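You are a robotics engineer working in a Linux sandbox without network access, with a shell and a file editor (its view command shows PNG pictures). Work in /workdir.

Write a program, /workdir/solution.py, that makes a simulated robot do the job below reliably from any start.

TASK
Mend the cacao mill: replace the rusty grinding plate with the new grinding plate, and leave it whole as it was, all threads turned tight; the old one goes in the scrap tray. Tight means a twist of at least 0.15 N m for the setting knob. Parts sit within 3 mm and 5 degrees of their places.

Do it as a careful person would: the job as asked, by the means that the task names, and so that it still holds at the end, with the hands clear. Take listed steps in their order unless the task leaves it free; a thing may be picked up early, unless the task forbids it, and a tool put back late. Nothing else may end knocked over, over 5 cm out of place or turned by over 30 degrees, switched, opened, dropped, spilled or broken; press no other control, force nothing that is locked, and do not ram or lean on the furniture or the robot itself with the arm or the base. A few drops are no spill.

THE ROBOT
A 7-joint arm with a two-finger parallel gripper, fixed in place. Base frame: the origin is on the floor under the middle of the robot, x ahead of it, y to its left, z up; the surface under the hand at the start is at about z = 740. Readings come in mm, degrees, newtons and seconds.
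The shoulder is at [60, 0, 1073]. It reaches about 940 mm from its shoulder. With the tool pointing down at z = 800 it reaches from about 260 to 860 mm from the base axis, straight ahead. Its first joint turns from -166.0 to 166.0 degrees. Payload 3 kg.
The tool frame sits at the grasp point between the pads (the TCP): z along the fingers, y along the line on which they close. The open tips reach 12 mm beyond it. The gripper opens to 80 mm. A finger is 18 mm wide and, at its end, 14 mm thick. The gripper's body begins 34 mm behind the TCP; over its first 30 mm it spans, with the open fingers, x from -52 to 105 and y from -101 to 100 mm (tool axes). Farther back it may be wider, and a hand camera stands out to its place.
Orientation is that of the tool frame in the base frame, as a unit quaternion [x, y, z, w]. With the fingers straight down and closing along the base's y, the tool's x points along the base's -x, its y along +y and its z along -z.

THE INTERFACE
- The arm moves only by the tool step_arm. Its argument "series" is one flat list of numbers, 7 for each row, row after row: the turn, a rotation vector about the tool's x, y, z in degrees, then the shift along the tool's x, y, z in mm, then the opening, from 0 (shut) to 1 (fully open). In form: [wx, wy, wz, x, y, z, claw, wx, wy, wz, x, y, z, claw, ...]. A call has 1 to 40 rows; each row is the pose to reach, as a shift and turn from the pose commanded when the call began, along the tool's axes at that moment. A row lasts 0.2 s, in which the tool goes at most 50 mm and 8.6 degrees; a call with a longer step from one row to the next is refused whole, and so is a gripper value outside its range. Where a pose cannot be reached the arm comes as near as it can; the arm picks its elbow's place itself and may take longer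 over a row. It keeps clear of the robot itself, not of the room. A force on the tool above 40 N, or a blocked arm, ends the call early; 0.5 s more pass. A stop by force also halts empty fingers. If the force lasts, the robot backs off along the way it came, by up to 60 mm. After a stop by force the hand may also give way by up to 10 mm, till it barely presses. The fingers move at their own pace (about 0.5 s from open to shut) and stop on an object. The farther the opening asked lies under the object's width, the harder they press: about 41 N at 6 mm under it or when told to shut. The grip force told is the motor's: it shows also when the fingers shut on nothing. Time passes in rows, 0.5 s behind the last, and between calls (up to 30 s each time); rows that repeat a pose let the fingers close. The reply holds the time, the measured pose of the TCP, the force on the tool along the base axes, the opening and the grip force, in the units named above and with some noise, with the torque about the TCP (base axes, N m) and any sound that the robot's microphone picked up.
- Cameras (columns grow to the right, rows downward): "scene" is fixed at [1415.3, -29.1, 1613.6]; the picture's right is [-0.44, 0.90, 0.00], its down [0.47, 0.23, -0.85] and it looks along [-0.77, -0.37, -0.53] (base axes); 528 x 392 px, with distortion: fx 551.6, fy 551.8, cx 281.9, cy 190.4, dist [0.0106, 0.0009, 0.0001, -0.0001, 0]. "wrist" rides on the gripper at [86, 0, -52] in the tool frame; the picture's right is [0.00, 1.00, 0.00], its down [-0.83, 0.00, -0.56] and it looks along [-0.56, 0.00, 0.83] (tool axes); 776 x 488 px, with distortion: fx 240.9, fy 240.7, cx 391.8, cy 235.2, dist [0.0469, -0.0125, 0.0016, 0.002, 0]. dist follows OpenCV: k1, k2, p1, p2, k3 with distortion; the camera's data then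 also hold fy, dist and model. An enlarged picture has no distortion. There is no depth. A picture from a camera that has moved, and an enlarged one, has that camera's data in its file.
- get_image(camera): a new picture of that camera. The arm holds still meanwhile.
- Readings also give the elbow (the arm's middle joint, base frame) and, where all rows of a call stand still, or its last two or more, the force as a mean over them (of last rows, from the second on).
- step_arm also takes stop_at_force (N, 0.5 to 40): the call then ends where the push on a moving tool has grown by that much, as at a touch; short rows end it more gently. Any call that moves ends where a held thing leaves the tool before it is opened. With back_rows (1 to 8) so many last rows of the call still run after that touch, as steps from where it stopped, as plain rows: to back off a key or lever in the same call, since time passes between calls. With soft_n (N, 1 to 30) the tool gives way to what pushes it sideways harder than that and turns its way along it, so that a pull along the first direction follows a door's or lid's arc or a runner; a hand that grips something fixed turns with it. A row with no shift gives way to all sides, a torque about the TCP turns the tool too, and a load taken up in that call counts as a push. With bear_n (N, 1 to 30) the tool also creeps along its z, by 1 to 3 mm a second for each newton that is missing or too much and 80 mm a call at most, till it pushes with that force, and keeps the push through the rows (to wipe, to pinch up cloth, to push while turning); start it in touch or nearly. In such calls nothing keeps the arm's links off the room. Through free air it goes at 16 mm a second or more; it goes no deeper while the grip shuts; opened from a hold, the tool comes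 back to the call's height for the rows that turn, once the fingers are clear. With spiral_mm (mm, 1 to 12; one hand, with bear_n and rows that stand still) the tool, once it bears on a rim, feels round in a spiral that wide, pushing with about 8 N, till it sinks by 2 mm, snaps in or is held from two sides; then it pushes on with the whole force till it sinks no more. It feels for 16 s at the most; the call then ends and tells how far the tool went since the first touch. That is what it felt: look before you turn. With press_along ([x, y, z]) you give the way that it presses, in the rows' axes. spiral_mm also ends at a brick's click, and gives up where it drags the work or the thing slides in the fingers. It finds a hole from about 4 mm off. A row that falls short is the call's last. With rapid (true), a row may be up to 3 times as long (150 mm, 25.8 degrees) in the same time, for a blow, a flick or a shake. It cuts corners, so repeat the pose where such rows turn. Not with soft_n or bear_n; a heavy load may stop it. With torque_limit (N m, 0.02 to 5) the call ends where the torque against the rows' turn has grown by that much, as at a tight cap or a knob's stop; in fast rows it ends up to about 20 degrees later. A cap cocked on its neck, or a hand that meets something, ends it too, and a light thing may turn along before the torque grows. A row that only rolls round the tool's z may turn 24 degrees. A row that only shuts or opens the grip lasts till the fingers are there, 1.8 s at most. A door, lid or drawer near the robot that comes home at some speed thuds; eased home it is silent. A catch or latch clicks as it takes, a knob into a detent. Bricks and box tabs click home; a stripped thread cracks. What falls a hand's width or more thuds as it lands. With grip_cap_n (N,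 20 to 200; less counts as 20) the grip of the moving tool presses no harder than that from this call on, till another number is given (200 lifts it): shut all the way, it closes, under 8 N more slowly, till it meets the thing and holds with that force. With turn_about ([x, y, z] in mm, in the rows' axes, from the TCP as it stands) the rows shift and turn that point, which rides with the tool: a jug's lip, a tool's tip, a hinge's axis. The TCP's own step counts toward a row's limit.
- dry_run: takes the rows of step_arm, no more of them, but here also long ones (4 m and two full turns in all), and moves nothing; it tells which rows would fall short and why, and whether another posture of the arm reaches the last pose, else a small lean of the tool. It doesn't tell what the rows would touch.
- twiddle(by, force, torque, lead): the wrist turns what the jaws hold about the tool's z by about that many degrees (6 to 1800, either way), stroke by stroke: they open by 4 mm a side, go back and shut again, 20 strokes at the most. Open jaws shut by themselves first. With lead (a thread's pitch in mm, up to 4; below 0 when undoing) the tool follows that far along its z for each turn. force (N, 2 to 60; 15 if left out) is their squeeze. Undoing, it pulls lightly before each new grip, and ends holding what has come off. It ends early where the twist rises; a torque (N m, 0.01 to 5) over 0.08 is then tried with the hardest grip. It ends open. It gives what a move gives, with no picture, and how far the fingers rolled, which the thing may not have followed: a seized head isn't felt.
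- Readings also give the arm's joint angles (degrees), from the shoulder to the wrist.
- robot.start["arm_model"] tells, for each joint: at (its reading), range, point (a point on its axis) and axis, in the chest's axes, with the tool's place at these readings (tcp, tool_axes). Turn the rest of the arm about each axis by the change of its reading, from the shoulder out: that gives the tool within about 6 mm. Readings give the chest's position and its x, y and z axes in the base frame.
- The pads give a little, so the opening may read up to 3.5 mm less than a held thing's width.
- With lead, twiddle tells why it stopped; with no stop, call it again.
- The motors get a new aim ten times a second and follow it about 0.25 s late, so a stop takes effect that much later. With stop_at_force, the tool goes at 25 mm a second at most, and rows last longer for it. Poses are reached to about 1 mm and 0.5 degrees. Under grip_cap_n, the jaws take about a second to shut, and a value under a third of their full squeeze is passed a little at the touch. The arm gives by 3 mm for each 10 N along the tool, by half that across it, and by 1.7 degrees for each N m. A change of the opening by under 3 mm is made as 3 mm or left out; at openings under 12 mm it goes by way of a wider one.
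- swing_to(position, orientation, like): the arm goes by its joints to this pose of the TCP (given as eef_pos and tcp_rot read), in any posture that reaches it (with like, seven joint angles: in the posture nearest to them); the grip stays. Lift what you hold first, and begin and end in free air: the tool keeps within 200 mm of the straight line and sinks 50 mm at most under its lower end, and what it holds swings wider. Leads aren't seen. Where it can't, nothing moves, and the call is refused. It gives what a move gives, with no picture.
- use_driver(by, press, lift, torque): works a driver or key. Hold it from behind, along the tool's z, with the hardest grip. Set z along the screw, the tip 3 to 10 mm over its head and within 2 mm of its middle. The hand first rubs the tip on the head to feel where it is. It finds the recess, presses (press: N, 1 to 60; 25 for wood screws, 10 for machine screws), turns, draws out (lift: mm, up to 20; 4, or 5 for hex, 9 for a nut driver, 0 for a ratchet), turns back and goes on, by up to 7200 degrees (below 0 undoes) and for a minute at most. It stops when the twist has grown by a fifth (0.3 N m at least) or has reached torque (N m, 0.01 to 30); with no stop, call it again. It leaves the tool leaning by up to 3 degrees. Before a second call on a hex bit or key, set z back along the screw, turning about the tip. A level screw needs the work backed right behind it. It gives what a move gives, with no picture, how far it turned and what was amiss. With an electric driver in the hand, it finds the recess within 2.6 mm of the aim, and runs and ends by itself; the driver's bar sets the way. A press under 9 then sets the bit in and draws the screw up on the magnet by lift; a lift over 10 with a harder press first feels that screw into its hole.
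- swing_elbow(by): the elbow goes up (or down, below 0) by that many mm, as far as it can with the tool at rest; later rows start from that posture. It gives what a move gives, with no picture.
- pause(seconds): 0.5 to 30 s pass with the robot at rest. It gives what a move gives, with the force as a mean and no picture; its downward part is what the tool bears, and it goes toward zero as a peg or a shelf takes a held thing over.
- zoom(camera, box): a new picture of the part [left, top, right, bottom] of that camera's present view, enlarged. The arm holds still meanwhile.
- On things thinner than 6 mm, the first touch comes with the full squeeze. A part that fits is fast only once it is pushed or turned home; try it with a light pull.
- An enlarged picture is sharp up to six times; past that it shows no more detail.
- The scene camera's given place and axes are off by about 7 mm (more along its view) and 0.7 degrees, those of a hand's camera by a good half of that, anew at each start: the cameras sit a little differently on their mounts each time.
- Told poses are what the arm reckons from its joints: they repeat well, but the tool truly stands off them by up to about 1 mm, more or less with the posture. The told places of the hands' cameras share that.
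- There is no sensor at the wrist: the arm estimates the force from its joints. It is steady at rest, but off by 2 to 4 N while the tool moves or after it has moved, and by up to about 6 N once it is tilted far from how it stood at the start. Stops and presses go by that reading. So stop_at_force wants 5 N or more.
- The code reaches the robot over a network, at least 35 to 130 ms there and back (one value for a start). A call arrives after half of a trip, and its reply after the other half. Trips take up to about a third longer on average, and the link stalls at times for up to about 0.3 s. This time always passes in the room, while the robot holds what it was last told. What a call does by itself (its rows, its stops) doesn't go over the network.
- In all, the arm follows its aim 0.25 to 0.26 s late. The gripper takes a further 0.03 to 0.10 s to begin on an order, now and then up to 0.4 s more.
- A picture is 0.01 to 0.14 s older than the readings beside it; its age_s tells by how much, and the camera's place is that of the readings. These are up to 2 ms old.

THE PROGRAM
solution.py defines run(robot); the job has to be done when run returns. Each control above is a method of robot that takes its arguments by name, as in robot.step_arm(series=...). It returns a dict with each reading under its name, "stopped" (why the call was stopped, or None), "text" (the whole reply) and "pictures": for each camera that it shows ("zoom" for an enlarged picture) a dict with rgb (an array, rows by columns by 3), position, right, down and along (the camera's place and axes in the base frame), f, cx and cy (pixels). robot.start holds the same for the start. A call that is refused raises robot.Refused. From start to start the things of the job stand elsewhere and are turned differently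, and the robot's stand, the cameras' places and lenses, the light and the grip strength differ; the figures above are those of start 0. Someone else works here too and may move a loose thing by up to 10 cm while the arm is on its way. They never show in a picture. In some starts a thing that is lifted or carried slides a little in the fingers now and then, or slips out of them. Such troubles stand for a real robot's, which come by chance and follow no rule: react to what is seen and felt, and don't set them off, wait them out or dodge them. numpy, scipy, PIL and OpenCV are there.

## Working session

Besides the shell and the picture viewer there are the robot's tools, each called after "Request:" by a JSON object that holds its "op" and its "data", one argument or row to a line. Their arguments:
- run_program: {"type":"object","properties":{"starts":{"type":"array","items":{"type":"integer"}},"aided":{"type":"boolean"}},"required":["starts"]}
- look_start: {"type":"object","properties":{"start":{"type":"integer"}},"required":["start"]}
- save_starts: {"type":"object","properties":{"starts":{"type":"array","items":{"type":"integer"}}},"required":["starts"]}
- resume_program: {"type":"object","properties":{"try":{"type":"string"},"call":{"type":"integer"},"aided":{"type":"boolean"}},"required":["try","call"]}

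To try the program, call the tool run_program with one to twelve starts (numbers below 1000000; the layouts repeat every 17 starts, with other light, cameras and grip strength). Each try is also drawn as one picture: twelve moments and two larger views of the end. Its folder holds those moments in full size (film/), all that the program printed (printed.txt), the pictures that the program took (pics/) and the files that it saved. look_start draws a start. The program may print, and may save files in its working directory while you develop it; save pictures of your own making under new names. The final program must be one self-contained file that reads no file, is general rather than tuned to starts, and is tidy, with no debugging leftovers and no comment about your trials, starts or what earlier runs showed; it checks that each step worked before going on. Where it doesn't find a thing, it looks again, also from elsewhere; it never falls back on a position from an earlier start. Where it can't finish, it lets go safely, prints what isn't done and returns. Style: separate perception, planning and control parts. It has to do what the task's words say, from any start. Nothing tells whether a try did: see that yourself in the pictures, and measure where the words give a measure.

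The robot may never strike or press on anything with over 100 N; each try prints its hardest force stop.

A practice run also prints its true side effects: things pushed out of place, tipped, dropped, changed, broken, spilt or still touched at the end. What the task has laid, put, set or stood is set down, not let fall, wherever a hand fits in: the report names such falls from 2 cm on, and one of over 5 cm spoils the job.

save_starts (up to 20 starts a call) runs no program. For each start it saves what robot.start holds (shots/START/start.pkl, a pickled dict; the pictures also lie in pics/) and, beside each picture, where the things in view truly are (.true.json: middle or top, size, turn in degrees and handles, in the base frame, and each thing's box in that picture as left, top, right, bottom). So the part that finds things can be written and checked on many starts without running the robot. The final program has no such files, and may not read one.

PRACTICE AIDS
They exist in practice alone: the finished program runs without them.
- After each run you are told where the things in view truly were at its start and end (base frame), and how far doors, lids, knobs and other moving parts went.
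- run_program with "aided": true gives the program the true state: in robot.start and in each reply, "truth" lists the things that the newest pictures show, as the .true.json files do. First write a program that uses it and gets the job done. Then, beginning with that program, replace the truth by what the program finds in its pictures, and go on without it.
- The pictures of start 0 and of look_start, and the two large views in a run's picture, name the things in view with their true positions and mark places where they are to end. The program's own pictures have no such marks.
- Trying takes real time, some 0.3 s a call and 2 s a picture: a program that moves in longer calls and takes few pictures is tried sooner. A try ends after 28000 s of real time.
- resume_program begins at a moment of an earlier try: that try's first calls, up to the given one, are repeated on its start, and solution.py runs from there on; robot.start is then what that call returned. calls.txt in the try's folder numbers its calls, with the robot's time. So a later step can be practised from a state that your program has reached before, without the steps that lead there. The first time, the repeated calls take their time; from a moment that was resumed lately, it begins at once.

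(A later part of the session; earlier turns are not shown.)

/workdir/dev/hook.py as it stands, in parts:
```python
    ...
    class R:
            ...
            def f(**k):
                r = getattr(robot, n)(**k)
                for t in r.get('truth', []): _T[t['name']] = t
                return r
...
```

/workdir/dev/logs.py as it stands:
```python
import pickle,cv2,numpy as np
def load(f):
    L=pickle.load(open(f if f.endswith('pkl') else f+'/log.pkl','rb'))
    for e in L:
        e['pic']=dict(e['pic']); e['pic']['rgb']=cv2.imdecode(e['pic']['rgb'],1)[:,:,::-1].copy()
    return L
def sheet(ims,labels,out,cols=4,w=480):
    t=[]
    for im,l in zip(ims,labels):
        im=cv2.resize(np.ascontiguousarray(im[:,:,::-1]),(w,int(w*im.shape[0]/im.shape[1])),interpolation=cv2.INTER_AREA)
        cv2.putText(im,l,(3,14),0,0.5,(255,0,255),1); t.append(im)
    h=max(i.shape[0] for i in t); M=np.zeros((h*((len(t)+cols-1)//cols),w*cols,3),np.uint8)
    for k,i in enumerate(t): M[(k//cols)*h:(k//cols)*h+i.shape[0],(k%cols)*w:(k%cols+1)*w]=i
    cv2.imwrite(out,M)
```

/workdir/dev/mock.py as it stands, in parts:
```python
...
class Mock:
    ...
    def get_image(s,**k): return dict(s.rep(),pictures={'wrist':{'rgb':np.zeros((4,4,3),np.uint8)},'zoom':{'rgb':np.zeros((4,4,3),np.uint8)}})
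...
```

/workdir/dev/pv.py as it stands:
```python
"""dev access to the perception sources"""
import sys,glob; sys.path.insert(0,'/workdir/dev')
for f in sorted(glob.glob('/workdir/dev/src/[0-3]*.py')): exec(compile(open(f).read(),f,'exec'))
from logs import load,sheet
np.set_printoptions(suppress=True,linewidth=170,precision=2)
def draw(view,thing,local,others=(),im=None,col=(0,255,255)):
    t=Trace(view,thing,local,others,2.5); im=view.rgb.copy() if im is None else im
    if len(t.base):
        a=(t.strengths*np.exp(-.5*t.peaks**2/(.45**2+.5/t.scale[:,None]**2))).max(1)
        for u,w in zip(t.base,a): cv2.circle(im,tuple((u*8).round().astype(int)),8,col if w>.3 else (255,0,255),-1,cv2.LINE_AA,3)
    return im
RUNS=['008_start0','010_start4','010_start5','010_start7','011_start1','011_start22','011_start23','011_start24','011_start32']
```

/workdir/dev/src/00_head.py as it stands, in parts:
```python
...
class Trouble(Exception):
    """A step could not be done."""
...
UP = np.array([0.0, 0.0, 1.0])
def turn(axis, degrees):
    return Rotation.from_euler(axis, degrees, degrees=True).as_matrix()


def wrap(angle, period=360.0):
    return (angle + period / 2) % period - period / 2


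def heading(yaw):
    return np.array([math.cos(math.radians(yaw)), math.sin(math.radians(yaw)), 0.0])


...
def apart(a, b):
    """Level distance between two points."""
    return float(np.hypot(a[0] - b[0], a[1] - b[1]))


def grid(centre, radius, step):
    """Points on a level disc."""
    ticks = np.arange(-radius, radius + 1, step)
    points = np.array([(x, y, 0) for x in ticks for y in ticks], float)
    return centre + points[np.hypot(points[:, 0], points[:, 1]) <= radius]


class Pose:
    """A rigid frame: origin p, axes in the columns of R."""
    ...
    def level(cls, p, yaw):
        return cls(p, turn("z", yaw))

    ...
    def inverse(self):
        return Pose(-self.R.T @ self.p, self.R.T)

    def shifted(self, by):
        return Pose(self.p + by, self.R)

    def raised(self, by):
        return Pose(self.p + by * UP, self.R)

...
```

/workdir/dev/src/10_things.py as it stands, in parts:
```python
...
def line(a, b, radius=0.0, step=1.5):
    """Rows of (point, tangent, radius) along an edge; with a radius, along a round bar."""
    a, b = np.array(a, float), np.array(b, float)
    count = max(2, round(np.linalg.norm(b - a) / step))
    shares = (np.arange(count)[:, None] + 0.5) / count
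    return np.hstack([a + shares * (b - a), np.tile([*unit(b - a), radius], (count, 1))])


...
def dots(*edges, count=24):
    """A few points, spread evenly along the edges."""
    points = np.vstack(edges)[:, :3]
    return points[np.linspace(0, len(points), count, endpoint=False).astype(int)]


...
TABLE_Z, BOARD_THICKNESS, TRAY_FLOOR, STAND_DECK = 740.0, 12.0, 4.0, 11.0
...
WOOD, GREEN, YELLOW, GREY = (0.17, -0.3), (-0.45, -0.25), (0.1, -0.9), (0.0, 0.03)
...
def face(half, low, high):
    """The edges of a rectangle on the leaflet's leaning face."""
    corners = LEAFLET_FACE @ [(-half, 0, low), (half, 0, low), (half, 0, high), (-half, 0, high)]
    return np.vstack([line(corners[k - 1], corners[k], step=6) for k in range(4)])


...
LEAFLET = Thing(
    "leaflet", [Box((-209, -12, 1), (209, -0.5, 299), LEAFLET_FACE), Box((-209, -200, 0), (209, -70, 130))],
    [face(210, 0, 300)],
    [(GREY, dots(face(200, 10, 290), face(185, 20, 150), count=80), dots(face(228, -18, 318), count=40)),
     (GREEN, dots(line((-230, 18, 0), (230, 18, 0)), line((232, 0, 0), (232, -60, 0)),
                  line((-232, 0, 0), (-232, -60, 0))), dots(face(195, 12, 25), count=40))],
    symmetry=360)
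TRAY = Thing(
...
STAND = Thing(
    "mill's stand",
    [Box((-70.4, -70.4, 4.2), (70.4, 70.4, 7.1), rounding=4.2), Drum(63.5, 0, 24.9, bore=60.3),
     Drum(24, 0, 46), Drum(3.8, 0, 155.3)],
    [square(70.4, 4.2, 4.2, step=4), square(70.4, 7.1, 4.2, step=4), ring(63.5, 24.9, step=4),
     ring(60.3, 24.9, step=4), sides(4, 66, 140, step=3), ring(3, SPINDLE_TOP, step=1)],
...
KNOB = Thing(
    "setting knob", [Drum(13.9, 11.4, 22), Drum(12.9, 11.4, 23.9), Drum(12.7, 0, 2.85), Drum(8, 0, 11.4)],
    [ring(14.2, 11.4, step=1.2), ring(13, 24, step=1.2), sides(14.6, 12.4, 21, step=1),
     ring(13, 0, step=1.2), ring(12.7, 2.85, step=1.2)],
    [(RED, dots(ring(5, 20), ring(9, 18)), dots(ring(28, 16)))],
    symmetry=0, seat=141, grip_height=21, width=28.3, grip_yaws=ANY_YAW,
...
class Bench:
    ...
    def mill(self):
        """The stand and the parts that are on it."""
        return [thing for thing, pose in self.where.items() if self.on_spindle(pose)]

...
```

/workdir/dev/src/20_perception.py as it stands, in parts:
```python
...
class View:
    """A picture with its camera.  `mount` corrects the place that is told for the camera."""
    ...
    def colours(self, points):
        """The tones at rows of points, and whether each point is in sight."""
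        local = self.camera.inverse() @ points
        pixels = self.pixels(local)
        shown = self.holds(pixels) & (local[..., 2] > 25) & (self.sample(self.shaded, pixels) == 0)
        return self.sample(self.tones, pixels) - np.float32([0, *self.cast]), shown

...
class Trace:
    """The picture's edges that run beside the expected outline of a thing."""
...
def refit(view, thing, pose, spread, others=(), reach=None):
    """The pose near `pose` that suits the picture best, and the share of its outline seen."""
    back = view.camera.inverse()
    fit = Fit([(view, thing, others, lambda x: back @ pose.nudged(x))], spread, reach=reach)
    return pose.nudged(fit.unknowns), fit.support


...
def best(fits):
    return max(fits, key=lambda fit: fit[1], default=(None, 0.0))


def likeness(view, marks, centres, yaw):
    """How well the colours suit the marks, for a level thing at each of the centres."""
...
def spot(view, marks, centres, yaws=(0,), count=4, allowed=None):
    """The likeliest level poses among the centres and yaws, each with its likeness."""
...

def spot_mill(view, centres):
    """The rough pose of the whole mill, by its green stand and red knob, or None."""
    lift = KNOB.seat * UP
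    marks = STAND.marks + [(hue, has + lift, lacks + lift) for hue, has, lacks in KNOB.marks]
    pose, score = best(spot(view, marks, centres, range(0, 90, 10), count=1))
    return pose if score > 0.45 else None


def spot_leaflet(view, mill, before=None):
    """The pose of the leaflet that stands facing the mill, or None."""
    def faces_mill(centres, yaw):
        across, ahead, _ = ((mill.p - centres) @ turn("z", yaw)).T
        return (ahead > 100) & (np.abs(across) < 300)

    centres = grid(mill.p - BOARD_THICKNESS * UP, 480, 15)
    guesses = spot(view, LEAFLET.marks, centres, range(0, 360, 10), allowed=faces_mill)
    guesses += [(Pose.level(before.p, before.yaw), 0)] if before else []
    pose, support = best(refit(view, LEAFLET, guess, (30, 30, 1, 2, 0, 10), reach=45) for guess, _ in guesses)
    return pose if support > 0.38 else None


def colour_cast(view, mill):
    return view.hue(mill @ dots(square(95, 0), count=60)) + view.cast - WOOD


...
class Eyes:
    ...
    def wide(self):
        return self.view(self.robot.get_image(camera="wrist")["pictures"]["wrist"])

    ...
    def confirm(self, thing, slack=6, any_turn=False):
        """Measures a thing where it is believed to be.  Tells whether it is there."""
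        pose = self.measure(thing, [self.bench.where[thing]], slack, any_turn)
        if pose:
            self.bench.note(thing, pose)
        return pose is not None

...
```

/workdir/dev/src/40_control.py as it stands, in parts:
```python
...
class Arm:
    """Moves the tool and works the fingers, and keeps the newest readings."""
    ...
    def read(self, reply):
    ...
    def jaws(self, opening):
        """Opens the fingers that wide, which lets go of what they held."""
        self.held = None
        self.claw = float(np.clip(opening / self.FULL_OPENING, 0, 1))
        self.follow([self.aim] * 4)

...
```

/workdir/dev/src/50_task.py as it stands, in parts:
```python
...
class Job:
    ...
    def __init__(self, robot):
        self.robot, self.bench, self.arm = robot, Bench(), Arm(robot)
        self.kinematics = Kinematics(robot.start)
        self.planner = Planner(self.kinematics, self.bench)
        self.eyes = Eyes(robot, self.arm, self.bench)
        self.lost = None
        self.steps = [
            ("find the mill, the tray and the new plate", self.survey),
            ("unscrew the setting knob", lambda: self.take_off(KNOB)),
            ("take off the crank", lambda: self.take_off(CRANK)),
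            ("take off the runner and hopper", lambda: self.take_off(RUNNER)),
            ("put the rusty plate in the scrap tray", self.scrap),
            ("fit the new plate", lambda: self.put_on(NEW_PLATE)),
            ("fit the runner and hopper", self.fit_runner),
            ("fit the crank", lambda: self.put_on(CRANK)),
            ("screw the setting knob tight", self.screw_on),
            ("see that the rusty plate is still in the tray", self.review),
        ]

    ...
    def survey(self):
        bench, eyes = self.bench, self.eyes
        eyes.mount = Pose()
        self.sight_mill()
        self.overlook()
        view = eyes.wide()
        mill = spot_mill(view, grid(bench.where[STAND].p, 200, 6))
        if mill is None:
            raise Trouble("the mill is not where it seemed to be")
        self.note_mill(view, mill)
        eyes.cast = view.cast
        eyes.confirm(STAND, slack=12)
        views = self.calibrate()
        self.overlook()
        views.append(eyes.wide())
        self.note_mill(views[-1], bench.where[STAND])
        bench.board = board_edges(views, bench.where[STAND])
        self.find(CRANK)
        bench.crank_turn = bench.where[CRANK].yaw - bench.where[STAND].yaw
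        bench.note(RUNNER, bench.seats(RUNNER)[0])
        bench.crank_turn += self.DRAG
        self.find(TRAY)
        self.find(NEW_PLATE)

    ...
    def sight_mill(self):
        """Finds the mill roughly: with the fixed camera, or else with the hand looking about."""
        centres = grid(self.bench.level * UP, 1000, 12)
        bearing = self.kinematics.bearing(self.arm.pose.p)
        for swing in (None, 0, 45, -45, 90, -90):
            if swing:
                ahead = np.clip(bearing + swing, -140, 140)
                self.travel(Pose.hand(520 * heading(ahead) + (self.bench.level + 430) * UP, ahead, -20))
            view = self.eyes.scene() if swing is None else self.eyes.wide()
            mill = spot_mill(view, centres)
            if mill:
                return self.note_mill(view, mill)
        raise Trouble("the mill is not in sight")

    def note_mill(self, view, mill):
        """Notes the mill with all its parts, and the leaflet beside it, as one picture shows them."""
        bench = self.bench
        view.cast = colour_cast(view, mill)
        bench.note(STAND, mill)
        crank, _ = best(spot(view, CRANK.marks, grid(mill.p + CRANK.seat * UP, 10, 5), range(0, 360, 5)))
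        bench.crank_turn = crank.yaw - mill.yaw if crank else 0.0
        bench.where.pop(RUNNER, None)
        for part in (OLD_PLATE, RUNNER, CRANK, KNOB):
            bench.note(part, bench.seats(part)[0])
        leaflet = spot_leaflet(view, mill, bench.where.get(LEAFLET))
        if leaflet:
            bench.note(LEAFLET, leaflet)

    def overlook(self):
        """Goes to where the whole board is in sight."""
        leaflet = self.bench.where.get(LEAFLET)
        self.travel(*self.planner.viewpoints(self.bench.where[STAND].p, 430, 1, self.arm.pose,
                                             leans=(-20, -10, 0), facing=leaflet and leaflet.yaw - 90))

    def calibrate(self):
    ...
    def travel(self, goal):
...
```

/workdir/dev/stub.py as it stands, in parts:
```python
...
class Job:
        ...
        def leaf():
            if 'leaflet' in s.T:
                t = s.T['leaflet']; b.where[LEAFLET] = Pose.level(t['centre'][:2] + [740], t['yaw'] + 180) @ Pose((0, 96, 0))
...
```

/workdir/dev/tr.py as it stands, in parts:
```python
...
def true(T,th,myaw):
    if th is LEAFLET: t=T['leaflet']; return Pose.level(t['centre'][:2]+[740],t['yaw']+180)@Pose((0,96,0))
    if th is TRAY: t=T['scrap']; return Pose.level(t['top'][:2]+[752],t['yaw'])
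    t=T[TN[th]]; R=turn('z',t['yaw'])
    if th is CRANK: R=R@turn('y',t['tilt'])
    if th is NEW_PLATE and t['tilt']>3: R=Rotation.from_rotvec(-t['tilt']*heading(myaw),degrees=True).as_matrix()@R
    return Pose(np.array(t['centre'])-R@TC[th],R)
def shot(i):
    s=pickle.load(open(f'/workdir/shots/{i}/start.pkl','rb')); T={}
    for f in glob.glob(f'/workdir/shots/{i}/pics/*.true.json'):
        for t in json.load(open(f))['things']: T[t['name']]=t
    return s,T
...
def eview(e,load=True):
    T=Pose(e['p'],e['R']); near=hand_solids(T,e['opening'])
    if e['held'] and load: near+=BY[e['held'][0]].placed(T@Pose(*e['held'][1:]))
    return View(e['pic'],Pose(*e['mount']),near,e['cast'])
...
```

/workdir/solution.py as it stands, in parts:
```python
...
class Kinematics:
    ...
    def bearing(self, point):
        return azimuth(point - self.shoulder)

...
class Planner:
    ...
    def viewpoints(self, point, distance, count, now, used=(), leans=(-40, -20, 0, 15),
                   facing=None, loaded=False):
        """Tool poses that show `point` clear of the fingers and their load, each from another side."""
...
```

Request:
{"op": "save_starts", "data": {
  "starts": [300,301,302,303,304,305,306,307,308,309,310,311,312,313,314,315,316,213,218,115]
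}}

```text
shots/300: start.pkl, pics/000_scene.true.json, pics/000_wrist.true.json
shots/301: start.pkl, pics/000_scene.true.json, pics/000_wrist.true.json
shots/302: start.pkl, pics/000_scene.true.json, pics/000_wrist.true.json
shots/303: start.pkl, pics/000_scene.true.json, pics/000_wrist.true.json
shots/304: start.pkl, pics/000_scene.true.json, pics/000_wrist.true.json
shots/305: start.pkl, pics/000_scene.true.json, pics/000_wrist.true.json
shots/306: start.pkl, pics/000_scene.true.json, pics/000_wrist.true.json
shots/307: start.pkl, pics/000_scene.true.json, pics/000_wrist.true.json
shots/308: start.pkl, pics/000_scene.true.json, pics/000_wrist.true.json
shots/309: start.pkl, pics/000_scene.true.json, pics/000_wrist.true.json
shots/310: start.pkl, pics/000_scene.true.json, pics/000_wrist.true.json
shots/311: start.pkl, pics/000_scene.true.json, pics/000_wrist.true.json
shots/312: start.pkl, pics/000_scene.true.json, pics/000_wrist.true.json
shots/313: start.pkl, pics/000_scene.true.json, pics/000_wrist.true.json
shots/314: start.pkl, pics/000_scene.true.json, pics/000_wrist.true.json
shots/315: start.pkl, pics/000_scene.true.json, pics/000_wrist.true.json
shots/316: start.pkl, pics/000_scene.true.json, pics/000_wrist.true.json
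shots/213: start.pkl, pics/000_scene.true.json, pics/000_wrist.true.json
shots/218: start.pkl, pics/000_scene.true.json, pics/000_wrist.true.json
shots/115: start.pkl, pics/000_scene.true.json, pics/000_wrist.true.json
```

Request:
{"op": "save_starts", "data": {
  "starts": [320,321,322,323,324,325,326,327,328,329,330,331,332,333,334,335,336,337,338,339]
}}

```text
shots/320: start.pkl, pics/000_scene.true.json, pics/000_wrist.true.json
shots/321: start.pkl, pics/000_scene.true.json, pics/000_wrist.true.json
shots/322: start.pkl, pics/000_scene.true.json, pics/000_wrist.true.json
shots/323: start.pkl, pics/000_scene.true.json, pics/000_wrist.true.json
shots/324: start.pkl, pics/000_scene.true.json, pics/000_wrist.true.json
shots/325: start.pkl, pics/000_scene.true.json, pics/000_wrist.true.json
shots/326: start.pkl, pics/000_scene.true.json, pics/000_wrist.true.json
shots/327: start.pkl, pics/000_scene.true.json, pics/000_wrist.true.json
shots/328: start.pkl, pics/000_scene.true.json, pics/000_wrist.true.json
shots/329: start.pkl, pics/000_scene.true.json, pics/000_wrist.true.json
shots/330: start.pkl, pics/000_scene.true.json, pics/000_wrist.true.json
shots/331: start.pkl, pics/000_scene.true.json, pics/000_wrist.true.json
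shots/332: start.pkl, pics/000_scene.true.json, pics/000_wrist.true.json
shots/333: start.pkl, pics/000_scene.true.json, pics/000_wrist.true.json
shots/334: start.pkl, pics/000_scene.true.json, pics/000_wrist.true.json
shots/335: start.pkl, pics/000_scene.true.json, pics/000_wrist.true.json
shots/336: start.pkl, pics/000_scene.true.json, pics/000_wrist.true.json
shots/337: start.pkl, pics/000_scene.true.json, pics/000_wrist.true.json
shots/338: start.pkl, pics/000_scene.true.json, pics/000_wrist.true.json
shots/339: start.pkl, pics/000_scene.true.json, pics/000_wrist.true.json
```

Request:
{"op": "save_starts", "data": {
  "starts": [340,341,342,343,344,345,346,347,348,349,350,351,352,353,354,355,356,357,358,359]
}}

```text
shots/340: start.pkl, pics/000_scene.true.json, pics/000_wrist.true.json
shots/341: start.pkl, pics/000_scene.true.json, pics/000_wrist.true.json
shots/342: start.pkl, pics/000_scene.true.json, pics/000_wrist.true.json
shots/343: start.pkl, pics/000_scene.true.json, pics/000_wrist.true.json
shots/344: start.pkl, pics/000_scene.true.json, pics/000_wrist.true.json
shots/345: start.pkl, pics/000_scene.true.json, pics/000_wrist.true.json
shots/346: start.pkl, pics/000_scene.true.json, pics/000_wrist.true.json
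shots/347: start.pkl, pics/000_scene.true.json, pics/000_wrist.true.json
shots/348: start.pkl, pics/000_scene.true.json, pics/000_wrist.true.json
shots/349: start.pkl, pics/000_scene.true.json, pics/000_wrist.true.json
shots/350: start.pkl, pics/000_scene.true.json, pics/000_wrist.true.json
shots/351: start.pkl, pics/000_scene.true.json, pics/000_wrist.true.json
shots/352: start.pkl, pics/000_scene.true.json, pics/000_wrist.true.json
shots/353: start.pkl, pics/000_scene.true.json, pics/000_wrist.true.json
shots/354: start.pkl, pics/000_scene.true.json, pics/000_wrist.true.json
shots/355: start.pkl, pics/000_scene.true.json, pics/000_wrist.true.json
shots/356: start.pkl, pics/000_scene.true.json, pics/000_wrist.true.json
shots/357: start.pkl, pics/000_scene.true.json, pics/000_wrist.true.json
shots/358: start.pkl, pics/000_scene.true.json, pics/000_wrist.true.json
shots/359: start.pkl, pics/000_scene.true.json, pics/000_wrist.true.json
```

```bash
cd /workdir/dev; cat > tleaf.py <<'E'
from tr import *
import os
from multiprocessing import Pool
def cases():
    out=[('scene',int(i)) for i in sorted(os.listdir('/workdir/shots'),key=int)]
    return out+[('wrist',d) for d in sorted(glob.glob('/workdir/runs/0[12][1278]*')) if os.path.exists(d+'/log.pkl') and int(d.split('/')[-1][:3])>=17]
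LT={}
for i in os.listdir('/workdir/shots'):
    s,T=shot(i)
    if 'leaflet' in T: LT[int(i)%17]=T['leaflet']
    if 'mill runner' in T: LT[int(i)%17,'m']=T['mill runner']
def get(kind,i):
    if kind=='scene':
        s,T=shot(i); v=View(s['pictures']['scene']); n=i; c=grid(752*UP,1000,12)
    else:
        n=int(i.split('start')[-1]); e=pickle.load(open(i+'/log.pkl','rb'))[0]; e['pic']['rgb']=cv2.imdecode(e['pic']['rgb'],1)[:,:,::-1].copy(); v=eview(e); c=grid(e['where']["mill's stand"][0],200,6)
    m=LT[n%17,'m']; return n,v,c,Pose.level(m['centre'][:2]+[752],m['yaw']),true({'leaflet':LT[n%17]},LEAFLET,0)
def one(a):
    n,v,c,M,T=get(*a)
    lift = KNOB.seat * UP
    marks = STAND.marks + [(hue, has + lift, lacks + lift) for hue, has, lacks in KNOB.marks]
    sp=spot(v,marks,c,range(0,90,10),count=6); mill=sp[0][0]
    ms=(round(apart(mill.p,M.p)),round(sp[0][1],2),round(max([s for p,s in sp if apart(p.p,M.p)>70],default=0),2))
    v.cast=colour_cast(v,mill)
    def faces_mill(centres, yaw):
        across, ahead, _ = ((mill.p - centres) @ turn("z", yaw)).T
        return (ahead > 100) & (np.abs(across) < 300)
    centres = grid(mill.p - BOARD_THICKNESS * UP, 480, 15); R=[]
    for tag,mk in (('both',LEAFLET.marks),('grey',LEAFLET.marks[:1])):
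      for k,(g,s) in enumerate(spot(v, mk, centres, range(0, 360, 10), allowed=faces_mill,count=6)):
        p,sup=refit(v, LEAFLET, g, (30, 30, 1, 2, 0, 10), reach=45)
        cnt=len(Trace(v,LEAFLET,v.camera.inverse()@p,(),2).base)
        R.append((tag,k,apart(p.p,T.p),abs(wrap(p.yaw-T.yaw)),sup,cnt,*[likeness(v,[m],p.p[None],p.yaw)[0] for m in LEAFLET.marks]))
    return a[0],n,ms,R
if __name__=='__main__':
    with Pool(2) as P: res=P.map(one,cases())
    pickle.dump(res,open('/tmp/leaf.pkl','wb'))
E
time python tleaf.py; python - <<'E'
import pickle,numpy as np
res=pickle.load(open('/tmp/leaf.pkl','rb'))
for kind in ('scene','wrist'):
    r=[x for x in res if x[0]==kind]; m=np.array([x[2] for x in r])
    print(kind,len(r),'mill err max',m[:,0].max(),'score lowest',np.sort(m[:,1])[:6],'false highest',np.sort(m[:,2])[-6:])
E
```

```text
multiprocessing.pool.RemoteTraceback: 
"""
Traceback (most recent call last):
  File "/workdir/dev/tleaf.py", line 19, in one
    n,v,c,M,T=get(*a)
              ~~~^^^^
  File "/workdir/dev/tleaf.py", line 17, in get
    m=LT[n%17,'m']; return n,v,c,Pose.level(m['centre'][:2]+[752],m['yaw']),true({'leaflet':LT[n%17]},LEAFLET,0)
                                                                                            ~~^^^^^^
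KeyError: 0
"""

The above exception was the direct cause of the following exception:

Traceback (most recent call last):
  File "/workdir/dev/tleaf.py", line 36, in <module>
    with Pool(2) as P: res=P.map(one,cases())
                           ~~~~~^^^^^^^^^^^^^
KeyError: 0

real	0m1.469s
user	0m0.703s
sys	0m0.213s
Traceback (most recent call last):
  File "<stdin>", line 2, in <module>
FileNotFoundError: [Errno 2] No such file or directory: '/tmp/leaf.pkl'
```

```bash
cd /workdir/dev; cat > mkleaf.py <<'E'
from tr import *
import os
LT={}
for i in os.listdir('/workdir/shots'):
    s,T=shot(i)
    if 'leaflet' in T: P=true(T,LEAFLET,0); LT[int(i)%17]=(P.p,P.R)
    if 'mill runner' in T: LT[int(i)%17,'m']=T['mill runner']
for d in sorted(glob.glob('/workdir/runs/0[12]*')):
    n=int(d.split('start')[-1])%17
    if n in LT or not os.path.exists(d+'/log.pkl') or int(d.split('/')[-1][:3])<16: continue
    e=pickle.load(open(d+'/log.pkl','rb'))[-1]
    if 'leaflet' in e['truth']: P=true(e['truth'],LEAFLET,0); LT[n]=(P.p,P.R)
    else: LT[n]=e['where']['leaflet']; print('belief for',n)
for n in range(17):
    m=LT[n,'m']; r=Pose.level(m['centre'][:2]+[752],m['yaw']).inverse()@Pose(*LT[n]); print(n,r.p.round(),round(r.yaw),end=' | ')
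pickle.dump(LT,open('LT.pkl','wb'))
E
python mkleaf.py; python - <<'E'
import re
s=open('/workdir/dev/tleaf.py').read()
a=s.index('LT={}'); b=s.index('def get(')
s=s[:a]+"LT=pickle.load(open('/workdir/dev/LT.pkl','rb'))\n"+s[b:]
s=s.replace("true({'leaflet':LT[n%17]},LEAFLET,0)","Pose(*LT[n%17])")
open('/workdir/dev/tleaf.py','w').write(s)
E
time OMP_NUM_THREADS=1 OPENBLAS_NUM_THREADS=1 python tleaf.py; python - <<'E'
import pickle,numpy as np
res=pickle.load(open('/tmp/leaf.pkl','rb'))
for kind in ('scene','wrist'):
    r=[x for x in res if x[0]==kind]; m=np.array([x[2] for x in r])
    print(kind,len(r),'mill err max',m[:,0].max(),'score lowest',np.sort(m[:,1])[:6],'false highest',np.sort(m[:,2])[-6:])
E
```

```text
0 [ 51. 273. -12.] 180 | 1 [117. 218. -12.] -179 | 2 [ 35. 187. -12.] -173 | 3 [ 94. 150. -12.] 179 | 4 [ 11. 239. -12.] 178 | 5 [ 49. 226. -12.] -173 | 6 [-16. 246. -12.] -172 | 7 [120. 204. -12.] -172 | 8 [-32. 220. -12.] -172 | 9 [-48. 149. -12.] 178 | 10 [ 51. 242. -12.] -172 | 11 [-17. 219. -12.] 168 | 12 [ 73. 205. -12.] 168 | 13 [-15. 228. -12.] -177 | 14 [117. 193. -12.] -176 | Traceback (most recent call last):
  File "/workdir/dev/mkleaf.py", line 15, in <module>
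    m=LT[n,'m']; r=Pose.level(m['centre'][:2]+[752],m['yaw']).inverse()@Pose(*LT[n]); print(n,r.p.round(),round(r.yaw),end=' | ')
                                                                              ~~^^^
KeyError: 15
Traceback (most recent call last):
  File "/workdir/dev/tleaf.py", line 7, in <module>
    LT=pickle.load(open('/workdir/dev/LT.pkl','rb'))
                   ~~~~^^^^^^^^^^^^^^^^^^^^^^^^^^^^
FileNotFoundError: [Errno 2] No such file or directory: '/workdir/dev/LT.pkl'

real	0m0.324s
user	0m0.287s
sys	0m0.036s
Traceback (most recent call last):
  File "<stdin>", line 2, in <module>
FileNotFoundError: [Errno 2] No such file or directory: '/tmp/leaf.pkl'
```

```bash
cd /workdir/dev; sed -i "s/ or int(d.split('\/')\[-1\]\[:3\])<16: continue/: continue/; s/if 'leaflet' in e\['truth'\]/if 'leaflet' in (e.get('truth') or {}) and isinstance(e['truth'],dict)/; s/    else: LT\[n\]=e/    elif 'leaflet' in e.get('where',{}): LT[n]=e/" mkleaf.py; ls ../runs | grep -E "start(15|32|49)$"; python mkleaf.py 2>&1 | tail -3 | cut -c1-100,420-700
```

```text
011_start32
013_start32
014_start32
015_start32
    e=pickle.load(open(d+'/log.pkl','rb'))[-1]
      ~~~~~~~~~~~~~~~~~~~~~~~~~~~~~~~~~~~~^^^^
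IndexError: list index out of range
```

```bash
cd /workdir/dev; sed -i "s/    e=pickle.load(open(d+'\/log.pkl','rb'))\[-1\]/    e=(pickle.load(open(d+'\/log.pkl','rb')) or [{}])[-1]/" mkleaf.py; python mkleaf.py 2>&1 | tail -3 | cut -c1-30,420-700; export OMP_NUM_THREADS=1 OPENBLAS_NUM_THREADS=1; time python tleaf.py; python - <<'E'
import pickle,numpy as np
res=pickle.load(open('/tmp/leaf.pkl','rb'))
for kind in ('scene','wrist'):
    r=[x for x in res if x[0]==kind]; m=np.array([x[2] for x in r])
    print(kind,len(r),'mill err max',m[:,0].max(),'score lowest',np.sort(m[:,1])[:6],'false highest',np.sort(m[:,2])[-6:])
E
```

```text
0 [ 51. 273. -12.] 180 | 1 [11101. 196. -12.] -168 | 
scene 78 mill err max 43.0 score lowest [0.51 0.54 0.57 0.63 0.63 0.67] false highest [0.44 0.45 0.46 0.46 0.47 0.5 ]
wrist 26 mill err max 10.0 score lowest [0.4  0.49 0.56 0.63 0.63 0.65] false highest [0.32 0.33 0.34 0.34 0.48 0.49]
real	5m39.296s
user	10m54.554s
sys	0m12.027s
```

```bash
cd /workdir/dev; python - <<'E'
import pickle,numpy as np
np.set_printoptions(suppress=True,precision=2,linewidth=170)
res=pickle.load(open('/tmp/leaf.pkl','rb'))
for kind in ('scene','wrist'):
    r=[x for x in res if x[0]==kind]
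    print(kind,'low mill',[(x[1],x[1]%17,x[2]) for x in r if x[2][1]<0.62 or x[2][2]>0.44])
    for name,sel in (('old',lambda c:c[0]=='both' and c[1]<4),('both6+grey>0',lambda c:c[0]=='both' and c[6]>0.0),('grey4',lambda c:c[0]=='grey' and c[1]<4),('grey6>0',lambda c:c[0]=='grey' and c[6]>0),('4+4>0',lambda c:c[1]<4 and c[6]>0),('3+3>0',lambda c:c[1]<3 and c[6]>0)):
        good=[];bad=[];miss=[]
        for x in r:
            c=max([c for c in x[3] if sel(c)],key=lambda c:c[4],default=None)
            if c is None or c[4]<0.38: miss.append((x[1],x[1]%17))
            elif c[2]<60 and c[3]<8: good.append(c[4])
            else: bad.append((x[1],x[1]%17,round(c[2]),round(c[3]),round(c[4],2),c[5],round(float(c[6]),2)))
        print(' ',name,len(good),'miss',sorted(set(m[1] for m in miss)),len(miss),'bad',bad)
E
```

```text
scene low mill [(4, 4, (18, 0.88, 0.5)), (8, 8, (8, 0.83, 0.45)), (213, 9, (25, 0.95, 0.46)), (329, 6, (20, 0.63, 0.46)), (333, 10, (9, 0.76, 0.47)), (342, 2, (25, 0.57, 0.33)), (347, 7, (9, 0.54, 0.31)), (356, 16, (34, 0.51, 0.31))]
  old 75 miss [9] 1 bad [(213, 9, 370, 92, 0.52, 81, 0.0), (355, 15, 473, 95, 0.66, 205, -0.05)]
  both6+grey>0 74 miss [9] 2 bad [(10, 10, 83, 0, 0.5, 240, 0.08), (336, 13, 81, 0, 0.68, 150, 0.03)]
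  grey4 77 miss [] 0 bad [(10, 10, 63, 0, 0.52, 240, 0.06)]
  grey6>0 77 miss [] 0 bad [(10, 10, 63, 0, 0.52, 240, 0.06)]
  4+4>0 77 miss [] 0 bad [(10, 10, 63, 0, 0.52, 240, 0.06)]
  3+3>0 77 miss [] 0 bad [(10, 10, 63, 0, 0.52, 240, 0.06)]
wrist low mill [(102, 0, (7, 0.75, 0.49)), (110, 8, (2, 0.56, 0.3)), (204, 0, (7, 0.72, 0.48)), (207, 3, (7, 0.49, 0.23)), (213, 9, (10, 0.4, 0.19))]
  old 25 miss [9] 1 bad []
  both6+grey>0 25 miss [9] 1 bad []
  grey4 25 miss [] 0 bad [(104, 2, 459, 83, 0.59, 122, 0.0)]
  grey6>0 25 miss [] 0 bad [(104, 2, 459, 83, 0.59, 122, 0.0)]
  4+4>0 25 miss [] 0 bad [(104, 2, 459, 83, 0.59, 122, 0.0)]
  3+3>0 25 miss [] 0 bad [(104, 2, 459, 83, 0.59, 122, 0.0)]
```

```bash
cd /workdir/dev; python - <<'E'
import pickle,numpy as np
res=pickle.load(open('/tmp/leaf.pkl','rb'))
t=[];f=[]
for x in res:
    cs=[c for c in x[3] if c[0]=='grey' and c[1]<5 and c[4]>0.38]
    g=[c for c in cs if c[2]<70 and c[3]<8]
    t.append(round(float(max(g,key=lambda c:c[4])[6]),3) if g else -1)
    f+=[(round(float(c[6]),3),round(c[4],2),round(c[2])) for c in cs if c[2]>=100 or c[3]>=12]
print(sorted(t)[:12]); print(sorted(f)[-8:])
E
for f in ../runs/0{17,18,21,22}*/trace.txt; do grep -m1 "measure mill" $f | grep -o "NONE\|sup 0\.[0-9]*" | tr '\n' ' '; done; echo; grep -n "FETCH\|PARK\|INSERT" ../runs/021_start115/trace.txt | tr '\n' ';'; echo; awk '{print}' ../runs/021_start115/calls.txt | sed -n 1,3p
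```

```text
[0.012, 0.017, 0.023, 0.023, 0.026, 0.027, 0.027, 0.03, 0.03, 0.034, 0.035, 0.036]
[(0.057, 0.5, 105), (0.058, 0.41, 122), (0.059, 0.46, 112), (0.059, 0.46, 122), (0.061, 0.46, 110), (0.062, 0.39, 100), (0.063, 0.39, 106), (0.072, 0.46, 105)]
sup 0.62 sup 0.51 sup 0.63 sup 0.73 sup 0.73 sup 0.44 sup 0.72 sup 0.50 sup 0.55 sup 0.48 sup 0.69 sup 0.70 sup 0.47 sup 0.52 sup 0.73 sup 0.53 sup 0.47 sup 0.63 sup 0.73 sup 0.55 sup 0.59 sup 0.66 sup 0.51 sup 0.50 sup 0.64 
18:  41.7 FETCH setting knob;39: 298.1 PARK ;44: 309.8 FETCH crank;51: 332.9 PARK ;56: 345.1 FETCH runner;63: 372.2 PARK ;68: 385.0 FETCH rusty plate;80: 421.1 FETCH new plate;87: 441.2 INSERT new plate;96: 472.6 FETCH runner;103: 494.6 INSERT runner;111: 519.2 FETCH crank;118: 543.4 INSERT crank;125: 568.9 FETCH setting knob;132: 588.6 INSERT setting knob;
1 0.1 s get_image
2 10.7 s step_arm
3 10.8 s get_image
```

```bash
cd /workdir/dev; python - <<'E'
import pickle,numpy as np
res=pickle.load(open('/tmp/leaf.pkl','rb'))
for w in (1,2,4):
  for K in (4,6):
    bad=[];sc=[];mg=[]
    for x in res:
        cs=[c for c in x[3] if c[0]=='grey' and c[1]<K]
        c=max(cs,key=lambda c:c[4]+w*c[6]); sc.append(round(float(c[4]+w*c[6]),2))
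        if c[2]>50 or c[3]>8: bad.append((x[0],x[1],round(c[2]),round(c[3]),sc[-1]))
        mg.append(round(float(sc[-1]-max([d[4]+w*d[6] for d in cs if d[2]>150 or d[3]>20],default=0)),2))
    print(w,K,bad,sorted(sc)[:4],sorted(mg)[:4])
print([(x[1],[(c[1],round(c[2]),round(c[4],2),c[5],round(float(c[6]),3)) for c in x[3] if c[0]=='grey']) for x in res if x[0]=='wrist' and x[1] in (104,213)])
E
awk '$2>290 && $2<445' ../runs/021_start115/calls.txt | awk '{printf "%s:%s:%s ", $1,$2,substr($4,1,4)}'
```

```text
1 4 [('scene', 10, 60, 0, 0.64), ('scene', 346, 51, 0, 0.6), ('wrist', 104, 459, 83, 0.59)] [0.59, 0.59, 0.59, 0.6] [0.0, 0.32, 0.32, 0.33]
1 6 [('scene', 10, 60, 0, 0.64), ('scene', 346, 51, 0, 0.6), ('wrist', 104, 459, 83, 0.59)] [0.59, 0.59, 0.59, 0.6] [0.0, 0.26, 0.26, 0.31]
2 4 [('scene', 10, 60, 0, 0.8), ('scene', 346, 51, 0, 0.7), ('wrist', 104, 459, 83, 0.59)] [0.59, 0.61, 0.64, 0.64] [0.0, 0.34, 0.35, 0.35]
2 6 [('scene', 10, 60, 0, 0.8), ('scene', 346, 51, 0, 0.7), ('wrist', 104, 459, 83, 0.59)] [0.59, 0.61, 0.64, 0.64] [0.0, 0.31, 0.32, 0.33]
4 4 [('scene', 10, 60, 0, 1.11), ('scene', 346, 51, 0, 0.89)] [0.61, 0.66, 0.71, 0.71] [0.02, 0.36, 0.39, 0.4]
4 6 [('scene', 346, 51, 0, 0.89)] [0.61, 0.66, 0.71, 0.71] [0.02, 0.35, 0.37, 0.4]
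[(104, [(0, 6, 0.54, 191, 0.017), (1, 459, 0.59, 122, 0.001), (2, 434, 0.45, 130, 0.005), (3, 442, 0.44, 135, 0.007), (4, 6, 0.53, 189, 0.017), (5, 459, 0.58, 122, 0.001)]), (213, [(0, 5, 0.79, 157, 0.012), (1, 121, 0.6, 128, 0.001), (2, 74, 0.58, 142, 0.005), (3, 360, 0.46, 104, 0.004), (4, 275, 0.21, 93, 0.0), (5, 358, 0.48, 130, 0.002)])]
94:294.6:twid 95:296.0:step 96:298.1:step 97:298.2:zoom 98:301.6:step 99:301.7:get_ 100:301.8:zoom 101:303.4:step 102:305.4:step 103:306.6:step 104:308.2:step 105:309.8:step 106:309.8:zoom 107:314.0:step 108:316.8:step 109:316.9:zoom 110:320.6:step 111:323.2:step 112:324.1:step 113:325.1:step 114:326.1:step 115:327.0:step 116:328.0:step 117:328.1:zoom 118:329.2:step 119:330.7:step 120:332.9:step 121:332.9:zoom 122:336.9:step 123:336.9:get_ 124:337.1:zoom 125:338.9:step 126:340.6:step 127:341.7:step 128:343.3:step 129:345.1:step 130:345.1:zoom 131:351.2:step 132:351.2:zoom 133:354.2:step 134:356.7:step 135:357.7:step 136:358.7:step 137:359.6:step 138:360.6:step 139:361.6:step 140:361.6:zoom 141:362.8:step 142:363.7:step 143:364.7:step 144:365.7:step 145:366.6:step 146:368.2:step 147:372.2:step 148:372.2:zoom 149:377.1:step 150:377.1:get_ 151:377.3:zoom 152:378.9:step 153:380.8:step 154:381.9:step 155:383.4:step 156:385.0:step 157:385.1:zoom 158:389.6:step 159:389.7:zoom 160:392.8:step 161:395.4:step 162:396.4:step 163:396.4:zoom 164:397.6:step 165:398.5:step 166:399.5:step 167:400.5:step 168:401.4:step 169:403.0:step 170:407.4:step 171:407.4:zoom 172:412.6:step 173:412.6:zoom 174:412.9:zoom 175:414.6:step 176:416.8:step 177:417.9:step 178:419.5:step 179:421.1:step 180:421.1:zoom 181:426.8:step 182:426.8:zoom 183:428.8:step 184:431.4:step 185:432.4:step 186:433.3:step 187:434.3:step 188:435.3:step 189:436.2:step 190:436.3:zoom 191:437.4:step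 192:439.0:step 193:441.2:step 194:441.2:zoom 
```

```bash
cd /workdir/dev; python - <<'E'
import pickle,numpy as np
res=pickle.load(open('/tmp/leaf.pkl','rb'))
for pw in (0.5,1):
  for K in (4,6):
    bad=[];sc=[];mg=[];f=lambda c:c[4]*(c[5]/240)**pw
    for x in res:
        cs=[c for c in x[3] if c[0]=='grey' and c[1]<K]
        c=max(cs,key=f); sc.append(round(float(f(c)),2))
        if c[2]>50 or c[3]>8: bad.append((x[0],x[1],round(c[2]),round(c[3]),sc[-1]))
        mg.append(round(float(max([f(d) for d in cs if d[2]>150 or d[3]>20],default=0)),2))
    print(pw,K,bad,sorted(sc)[:5],sorted(mg)[-5:])
E
```

```text
0.5 4 [('scene', 10, 63, 0, 0.52), ('scene', 346, 51, 0, 0.51)] [0.46, 0.47, 0.48, 0.49, 0.49] [0.31, 0.32, 0.35, 0.42, 0.42]
0.5 6 [('scene', 10, 63, 0, 0.52), ('scene', 346, 51, 0, 0.51)] [0.46, 0.47, 0.48, 0.49, 0.49] [0.35, 0.35, 0.37, 0.42, 0.42]
1 4 [('scene', 10, 63, 0, 0.52), ('scene', 346, 51, 0, 0.51)] [0.39, 0.42, 0.42, 0.42, 0.43] [0.28, 0.28, 0.3, 0.35, 0.42]
1 6 [('scene', 10, 63, 0, 0.52), ('scene', 346, 51, 0, 0.51)] [0.39, 0.42, 0.42, 0.42, 0.43] [0.29, 0.3, 0.33, 0.35, 0.42]
```

```bash
cd /workdir/dev; cp -r src src_before_tumble; python - <<'E'
def sub(f,a,b):
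    p='/workdir/dev/src/'+f; s=open(p).read(); assert s.count(a)==1,(f,a,s.count(a)); open(p,'w').write(s.replace(a,b))
sub('10_things.py','''    [(GREY, dots(face(200, 10, 290), face(185, 20, 150), count=80), dots(face(228, -18, 318), count=40)),
     (GREEN, dots(line((-230, 18, 0), (230, 18, 0)), line((232, 0, 0), (232, -60, 0)),
                  line((-232, 0, 0), (-232, -60, 0))), dots(face(195, 12, 25), count=40))],
''','''    [(GREY, dots(face(200, 10, 290), face(185, 20, 150), count=80),
      dots(face(228, -18, 318), count=40))],
''')
sub('20_perception.py','def spot_mill(view, centres):','def spot_mill(view, centres, least=0.45):')
sub('20_perception.py','return pose if score > 0.45 else None','return pose if score > least else None')
sub('20_perception.py','''    centres = grid(mill.p - BOARD_THICKNESS * UP, 480, 15)
''','''    def fitted(guess):
        pose, support = refit(view, LEAFLET, guess, (30, 30, 1, 2, 0, 10), reach=45)
        return pose, support * view.colours(pose @ LEAFLET.edges[0][None, :, :3])[1].mean()

    centres = grid(mill.p - BOARD_THICKNESS * UP, 480, 15)
''')
sub('20_perception.py','''    pose, support = best(refit(view, LEAFLET, guess, (30, 30, 1, 2, 0, 10), reach=45) for guess, _ in guesses)
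    return pose if support > 0.38 else None''','''    pose, support = best(fitted(guess) for guess, _ in guesses)
    return pose if support > 0.35 else None''')
sub('50_task.py','''        self.overlook()
        view = eyes.wide()
        mill = spot_mill(view, grid(bench.where[STAND].p, 200, 6))
        if mill is None:
            raise Trouble("the mill is not where it seemed to be")
        self.note_mill(view, mill)
        eyes.cast = view.cast
        eyes.confirm(STAND, slack=12)
        views''','''        self.close_in()
        views''')
sub('50_task.py','''        self.lost = None
        self.steps''','''        self.lost = None
        self.swings = itertools.cycle((None, 0, 45, -90, 135, -180))
        self.steps''')
sub('50_task.py','''        bearing = self.kinematics.bearing(self.arm.pose.p)
        for swing in (None, 0, 45, -45, 90, -90):
            if swing:
                ahead = np.clip(bearing + swing, -140, 140)
''','''        for swing in itertools.islice(self.swings, 6):
            if swing:
                ahead = np.clip(self.kinematics.bearing(self.arm.pose.p) + swing, -140, 140)
''')
sub('50_task.py','''    def note_mill(self''','''    def close_in(self):
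        """Looks at the mill from side after side, till it and the leaflet are made out."""
        bench, eyes = self.bench, self.eyes
        used, seen = [], False
        while len(used) < 5 and not (seen and LEAFLET in bench.where):
            used.append(self.overlook(used))
            view = eyes.wide()
            mill = spot_mill(view, grid(bench.where[STAND].p, 200, 6), least=0.25)
            if mill:
                self.note_mill(view, mill)
                eyes.cast = view.cast
                seen = eyes.confirm(STAND, slack=12)
        if not seen:
            raise Trouble("the mill is not where it seemed to be")

    def note_mill(self''')
sub('50_task.py','''    def overlook(self):
        """Goes to where the whole board is in sight."""
        leaflet = self.bench.where.get(LEAFLET)
        self.travel(*self.planner.viewpoints(self.bench.where[STAND].p, 430, 1, self.arm.pose,
                                             leans=(-20, -10, 0), facing=leaflet and leaflet.yaw - 90))
''','''    def overlook(self, used=()):
        """Goes to where the whole board is in sight, and gives that pose."""
        leaflet = self.bench.where.get(LEAFLET)
        pose, = self.planner.viewpoints(self.bench.where[STAND].p, 430, 1, self.arm.pose, used,
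                                        leans=(-20, -10, 0), facing=leaflet and leaflet.yaw - 90)
        self.travel(pose)
        return pose
''')
E
cat src/00_head.py src/10_things.py src/40_control.py > ../solution.py; cat >> ../solution.py <<'E'
import os
def run(robot):
    r=np.random.default_rng(int.from_bytes(os.urandom(4),'little')); arm=Arm(robot); arm.claw=0
    rad=r.uniform(12,100); a=r.uniform(0,360)
    arm.line(arm.aim.shifted(rad*heading(a)),20); arm.jaws(45); robot.pause(seconds=2)
    arm.line(arm.aim.raised(80),20)
    rep=robot.get_image(camera='wrist'); rep2=robot.get_image(camera='scene')
    print('radius',round(rad),[(t['name'],[round(c-o) for c,o in zip(t['centre'],(605,-467,752))],t['tilt']) for t in {t['name']:t for t in rep['truth']+rep2['truth']}.values() if t['name'] in ('mill runner','copper hopper')])
E
```

```text
(no output)
```

Request:
{"op": "resume_program", "data": {
  "try": "runs/021_start115",
  "call": 147,
  "aided": true
}}

```text
start 115: the program ran to its end; ended at 379 s after 6 calls; force stops 0; side effects: none; picture: runs/026_start115/film.png
truly, at the start (base frame, mm): grinding plate middle [438.0, -428.0, 760.0], turned -122.0 degrees; mill runner middle [605.0, -467.0, 851.0], turned -180.0 degrees; copper hopper middle [605.0, -467.0, 850.0], turned -180.0 degrees; mill crank middle [565.0, -467.0, 898.0], turned -180.0 degrees; setting knob middle [605.0, -467.0, 905.0], turned -180.0 degrees; rusty grinding plate middle [605.0, -467.0, 806.0], turned -180.0 degrees; scrap top [415.0, -580.0, 756.0], turned -151.0 degrees
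truly, at the end (base frame, mm): grinding plate middle [438.0, -428.0, 760.0], turned -122.0 degrees; mill runner middle [780.0, -486.0, 772.0], turned 53.0 degrees; copper hopper middle [786.0, -490.0, 780.0], turned 81.0 degrees; mill crank middle [467.0, -328.0, 775.0], turned -180.0 degrees; setting knob middle [724.0, -327.0, 764.0], turned 47.0 degrees; rusty grinding plate middle [605.0, -467.0, 806.0], turned -180.0 degrees; scrap top [415.0, -580.0, 756.0], turned -151.0 degrees; cacao mill stand middle [605.0, -467.0, 830.0], turned -180.0 degrees; cacao mill work board middle [605.0, -427.0, 746.0], turned -180.0 degrees; leaflet middle [625.0, -791.0, 873.0], turned -177.0 degrees; scrap tray middle [415.0, -580.0, 762.0], turned -151.0 degrees
radius 99 [('mill runner', [175, -19, 20], 105), ('copper hopper', [181, -23, 28], 90)]
```

Request:
{"op": "resume_program", "data": {
  "try": "runs/021_start115",
  "call": 147,
  "aided": true
}}

```text
start 115: the program ran to its end; ended at 380 s after 6 calls; force stops 0; side effects: none; picture: runs/027_start115/film.png
truly, at the start (base frame, mm): grinding plate middle [438.0, -428.0, 760.0], turned -122.0 degrees; mill runner middle [605.0, -467.0, 851.0], turned -180.0 degrees; copper hopper middle [605.0, -467.0, 850.0], turned -180.0 degrees; mill crank middle [565.0, -467.0, 898.0], turned -180.0 degrees; setting knob middle [605.0, -467.0, 905.0], turned -180.0 degrees; rusty grinding plate middle [605.0, -467.0, 806.0], turned -180.0 degrees; scrap top [415.0, -580.0, 756.0], turned -151.0 degrees
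truly, at the end (base frame, mm): grinding plate middle [438.0, -428.0, 760.0], turned -122.0 degrees; mill runner middle [511.0, -335.0, 783.0], turned -155.0 degrees; copper hopper middle [511.0, -332.0, 794.0], turned -153.0 degrees; mill crank middle [467.0, -327.0, 775.0], turned -180.0 degrees; setting knob middle [724.0, -327.0, 764.0], turned 47.0 degrees; rusty grinding plate middle [605.0, -467.0, 806.0], turned -180.0 degrees; scrap top [415.0, -580.0, 756.0], turned -151.0 degrees; cacao mill stand middle [605.0, -467.0, 830.0], turned -180.0 degrees; cacao mill work board middle [605.0, -427.0, 746.0], turned -180.0 degrees; scrap tray middle [415.0, -580.0, 762.0], turned -151.0 degrees
radius 87 [('mill runner', [-94, 132, 31], 81), ('copper hopper', [-94, 135, 42], 77)]
```

Request:
{"op": "resume_program", "data": {
  "try": "runs/021_start115",
  "call": 147,
  "aided": true
}}

```text
start 115: the program ran to its end; ended at 379 s after 6 calls; force stops 0; side effects: none; picture: runs/028_start115/film.png
truly, at the start (base frame, mm): grinding plate middle [438.0, -428.0, 760.0], turned -122.0 degrees; mill runner middle [605.0, -467.0, 851.0], turned -180.0 degrees; copper hopper middle [605.0, -467.0, 850.0], turned -180.0 degrees; mill crank middle [565.0, -467.0, 898.0], turned -180.0 degrees; setting knob middle [605.0, -467.0, 905.0], turned -180.0 degrees; rusty grinding plate middle [605.0, -467.0, 806.0], turned -180.0 degrees; scrap top [415.0, -580.0, 756.0], turned -151.0 degrees
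truly, at the end (base frame, mm): grinding plate middle [438.0, -428.0, 760.0], turned -122.0 degrees; mill runner middle [543.0, -406.0, 788.0], turned -125.0 degrees; copper hopper middle [529.0, -400.0, 792.0], turned -138.0 degrees; mill crank middle [467.0, -328.0, 775.0], turned -180.0 degrees; setting knob middle [724.0, -327.0, 764.0], turned 47.0 degrees; rusty grinding plate middle [605.0, -467.0, 806.0], turned -180.0 degrees; scrap top [415.0, -580.0, 756.0], turned -151.0 degrees; cacao mill stand middle [605.0, -467.0, 830.0], turned -180.0 degrees; cacao mill work board middle [605.0, -427.0, 746.0], turned -180.0 degrees; scrap tray middle [415.0, -580.0, 762.0], turned -151.0 degrees; leaflet middle [625.0, -791.0, 873.0], turned -177.0 degrees
radius 48 [('mill runner', [-62, 61, 36], 113), ('copper hopper', [-76, 67, 40], 95)]
```

Request:
{"op": "resume_program", "data": {
  "try": "runs/021_start115",
  "call": 147,
  "aided": true
}}

```text
start 115: the program ran to its end; ended at 380 s after 6 calls; force stops 0; side effects: none; picture: runs/029_start115/film.png
truly, at the start (base frame, mm): grinding plate middle [438.0, -428.0, 760.0], turned -122.0 degrees; mill runner middle [605.0, -467.0, 851.0], turned -180.0 degrees; copper hopper middle [605.0, -467.0, 850.0], turned -180.0 degrees; mill crank middle [565.0, -467.0, 898.0], turned -180.0 degrees; setting knob middle [605.0, -467.0, 905.0], turned -180.0 degrees; rusty grinding plate middle [605.0, -467.0, 806.0], turned -180.0 degrees; scrap top [415.0, -580.0, 756.0], turned -151.0 degrees
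truly, at the end (base frame, mm): grinding plate middle [438.0, -428.0, 760.0], turned -122.0 degrees; mill runner middle [551.0, -323.0, 772.0], turned -170.0 degrees; copper hopper middle [552.0, -316.0, 780.0], turned -177.0 degrees; mill crank middle [467.0, -328.0, 775.0], turned -180.0 degrees; setting knob middle [724.0, -327.0, 764.0], turned 47.0 degrees; rusty grinding plate middle [605.0, -467.0, 806.0], turned -180.0 degrees; scrap top [415.0, -580.0, 756.0], turned -151.0 degrees; cacao mill stand middle [605.0, -467.0, 830.0], turned -180.0 degrees; cacao mill work board middle [605.0, -427.0, 746.0], turned -180.0 degrees; scrap tray middle [415.0, -580.0, 762.0], turned -151.0 degrees
radius 71 [('mill runner', [-54, 144, 20], 105), ('copper hopper', [-53, 151, 28], 90)]
```

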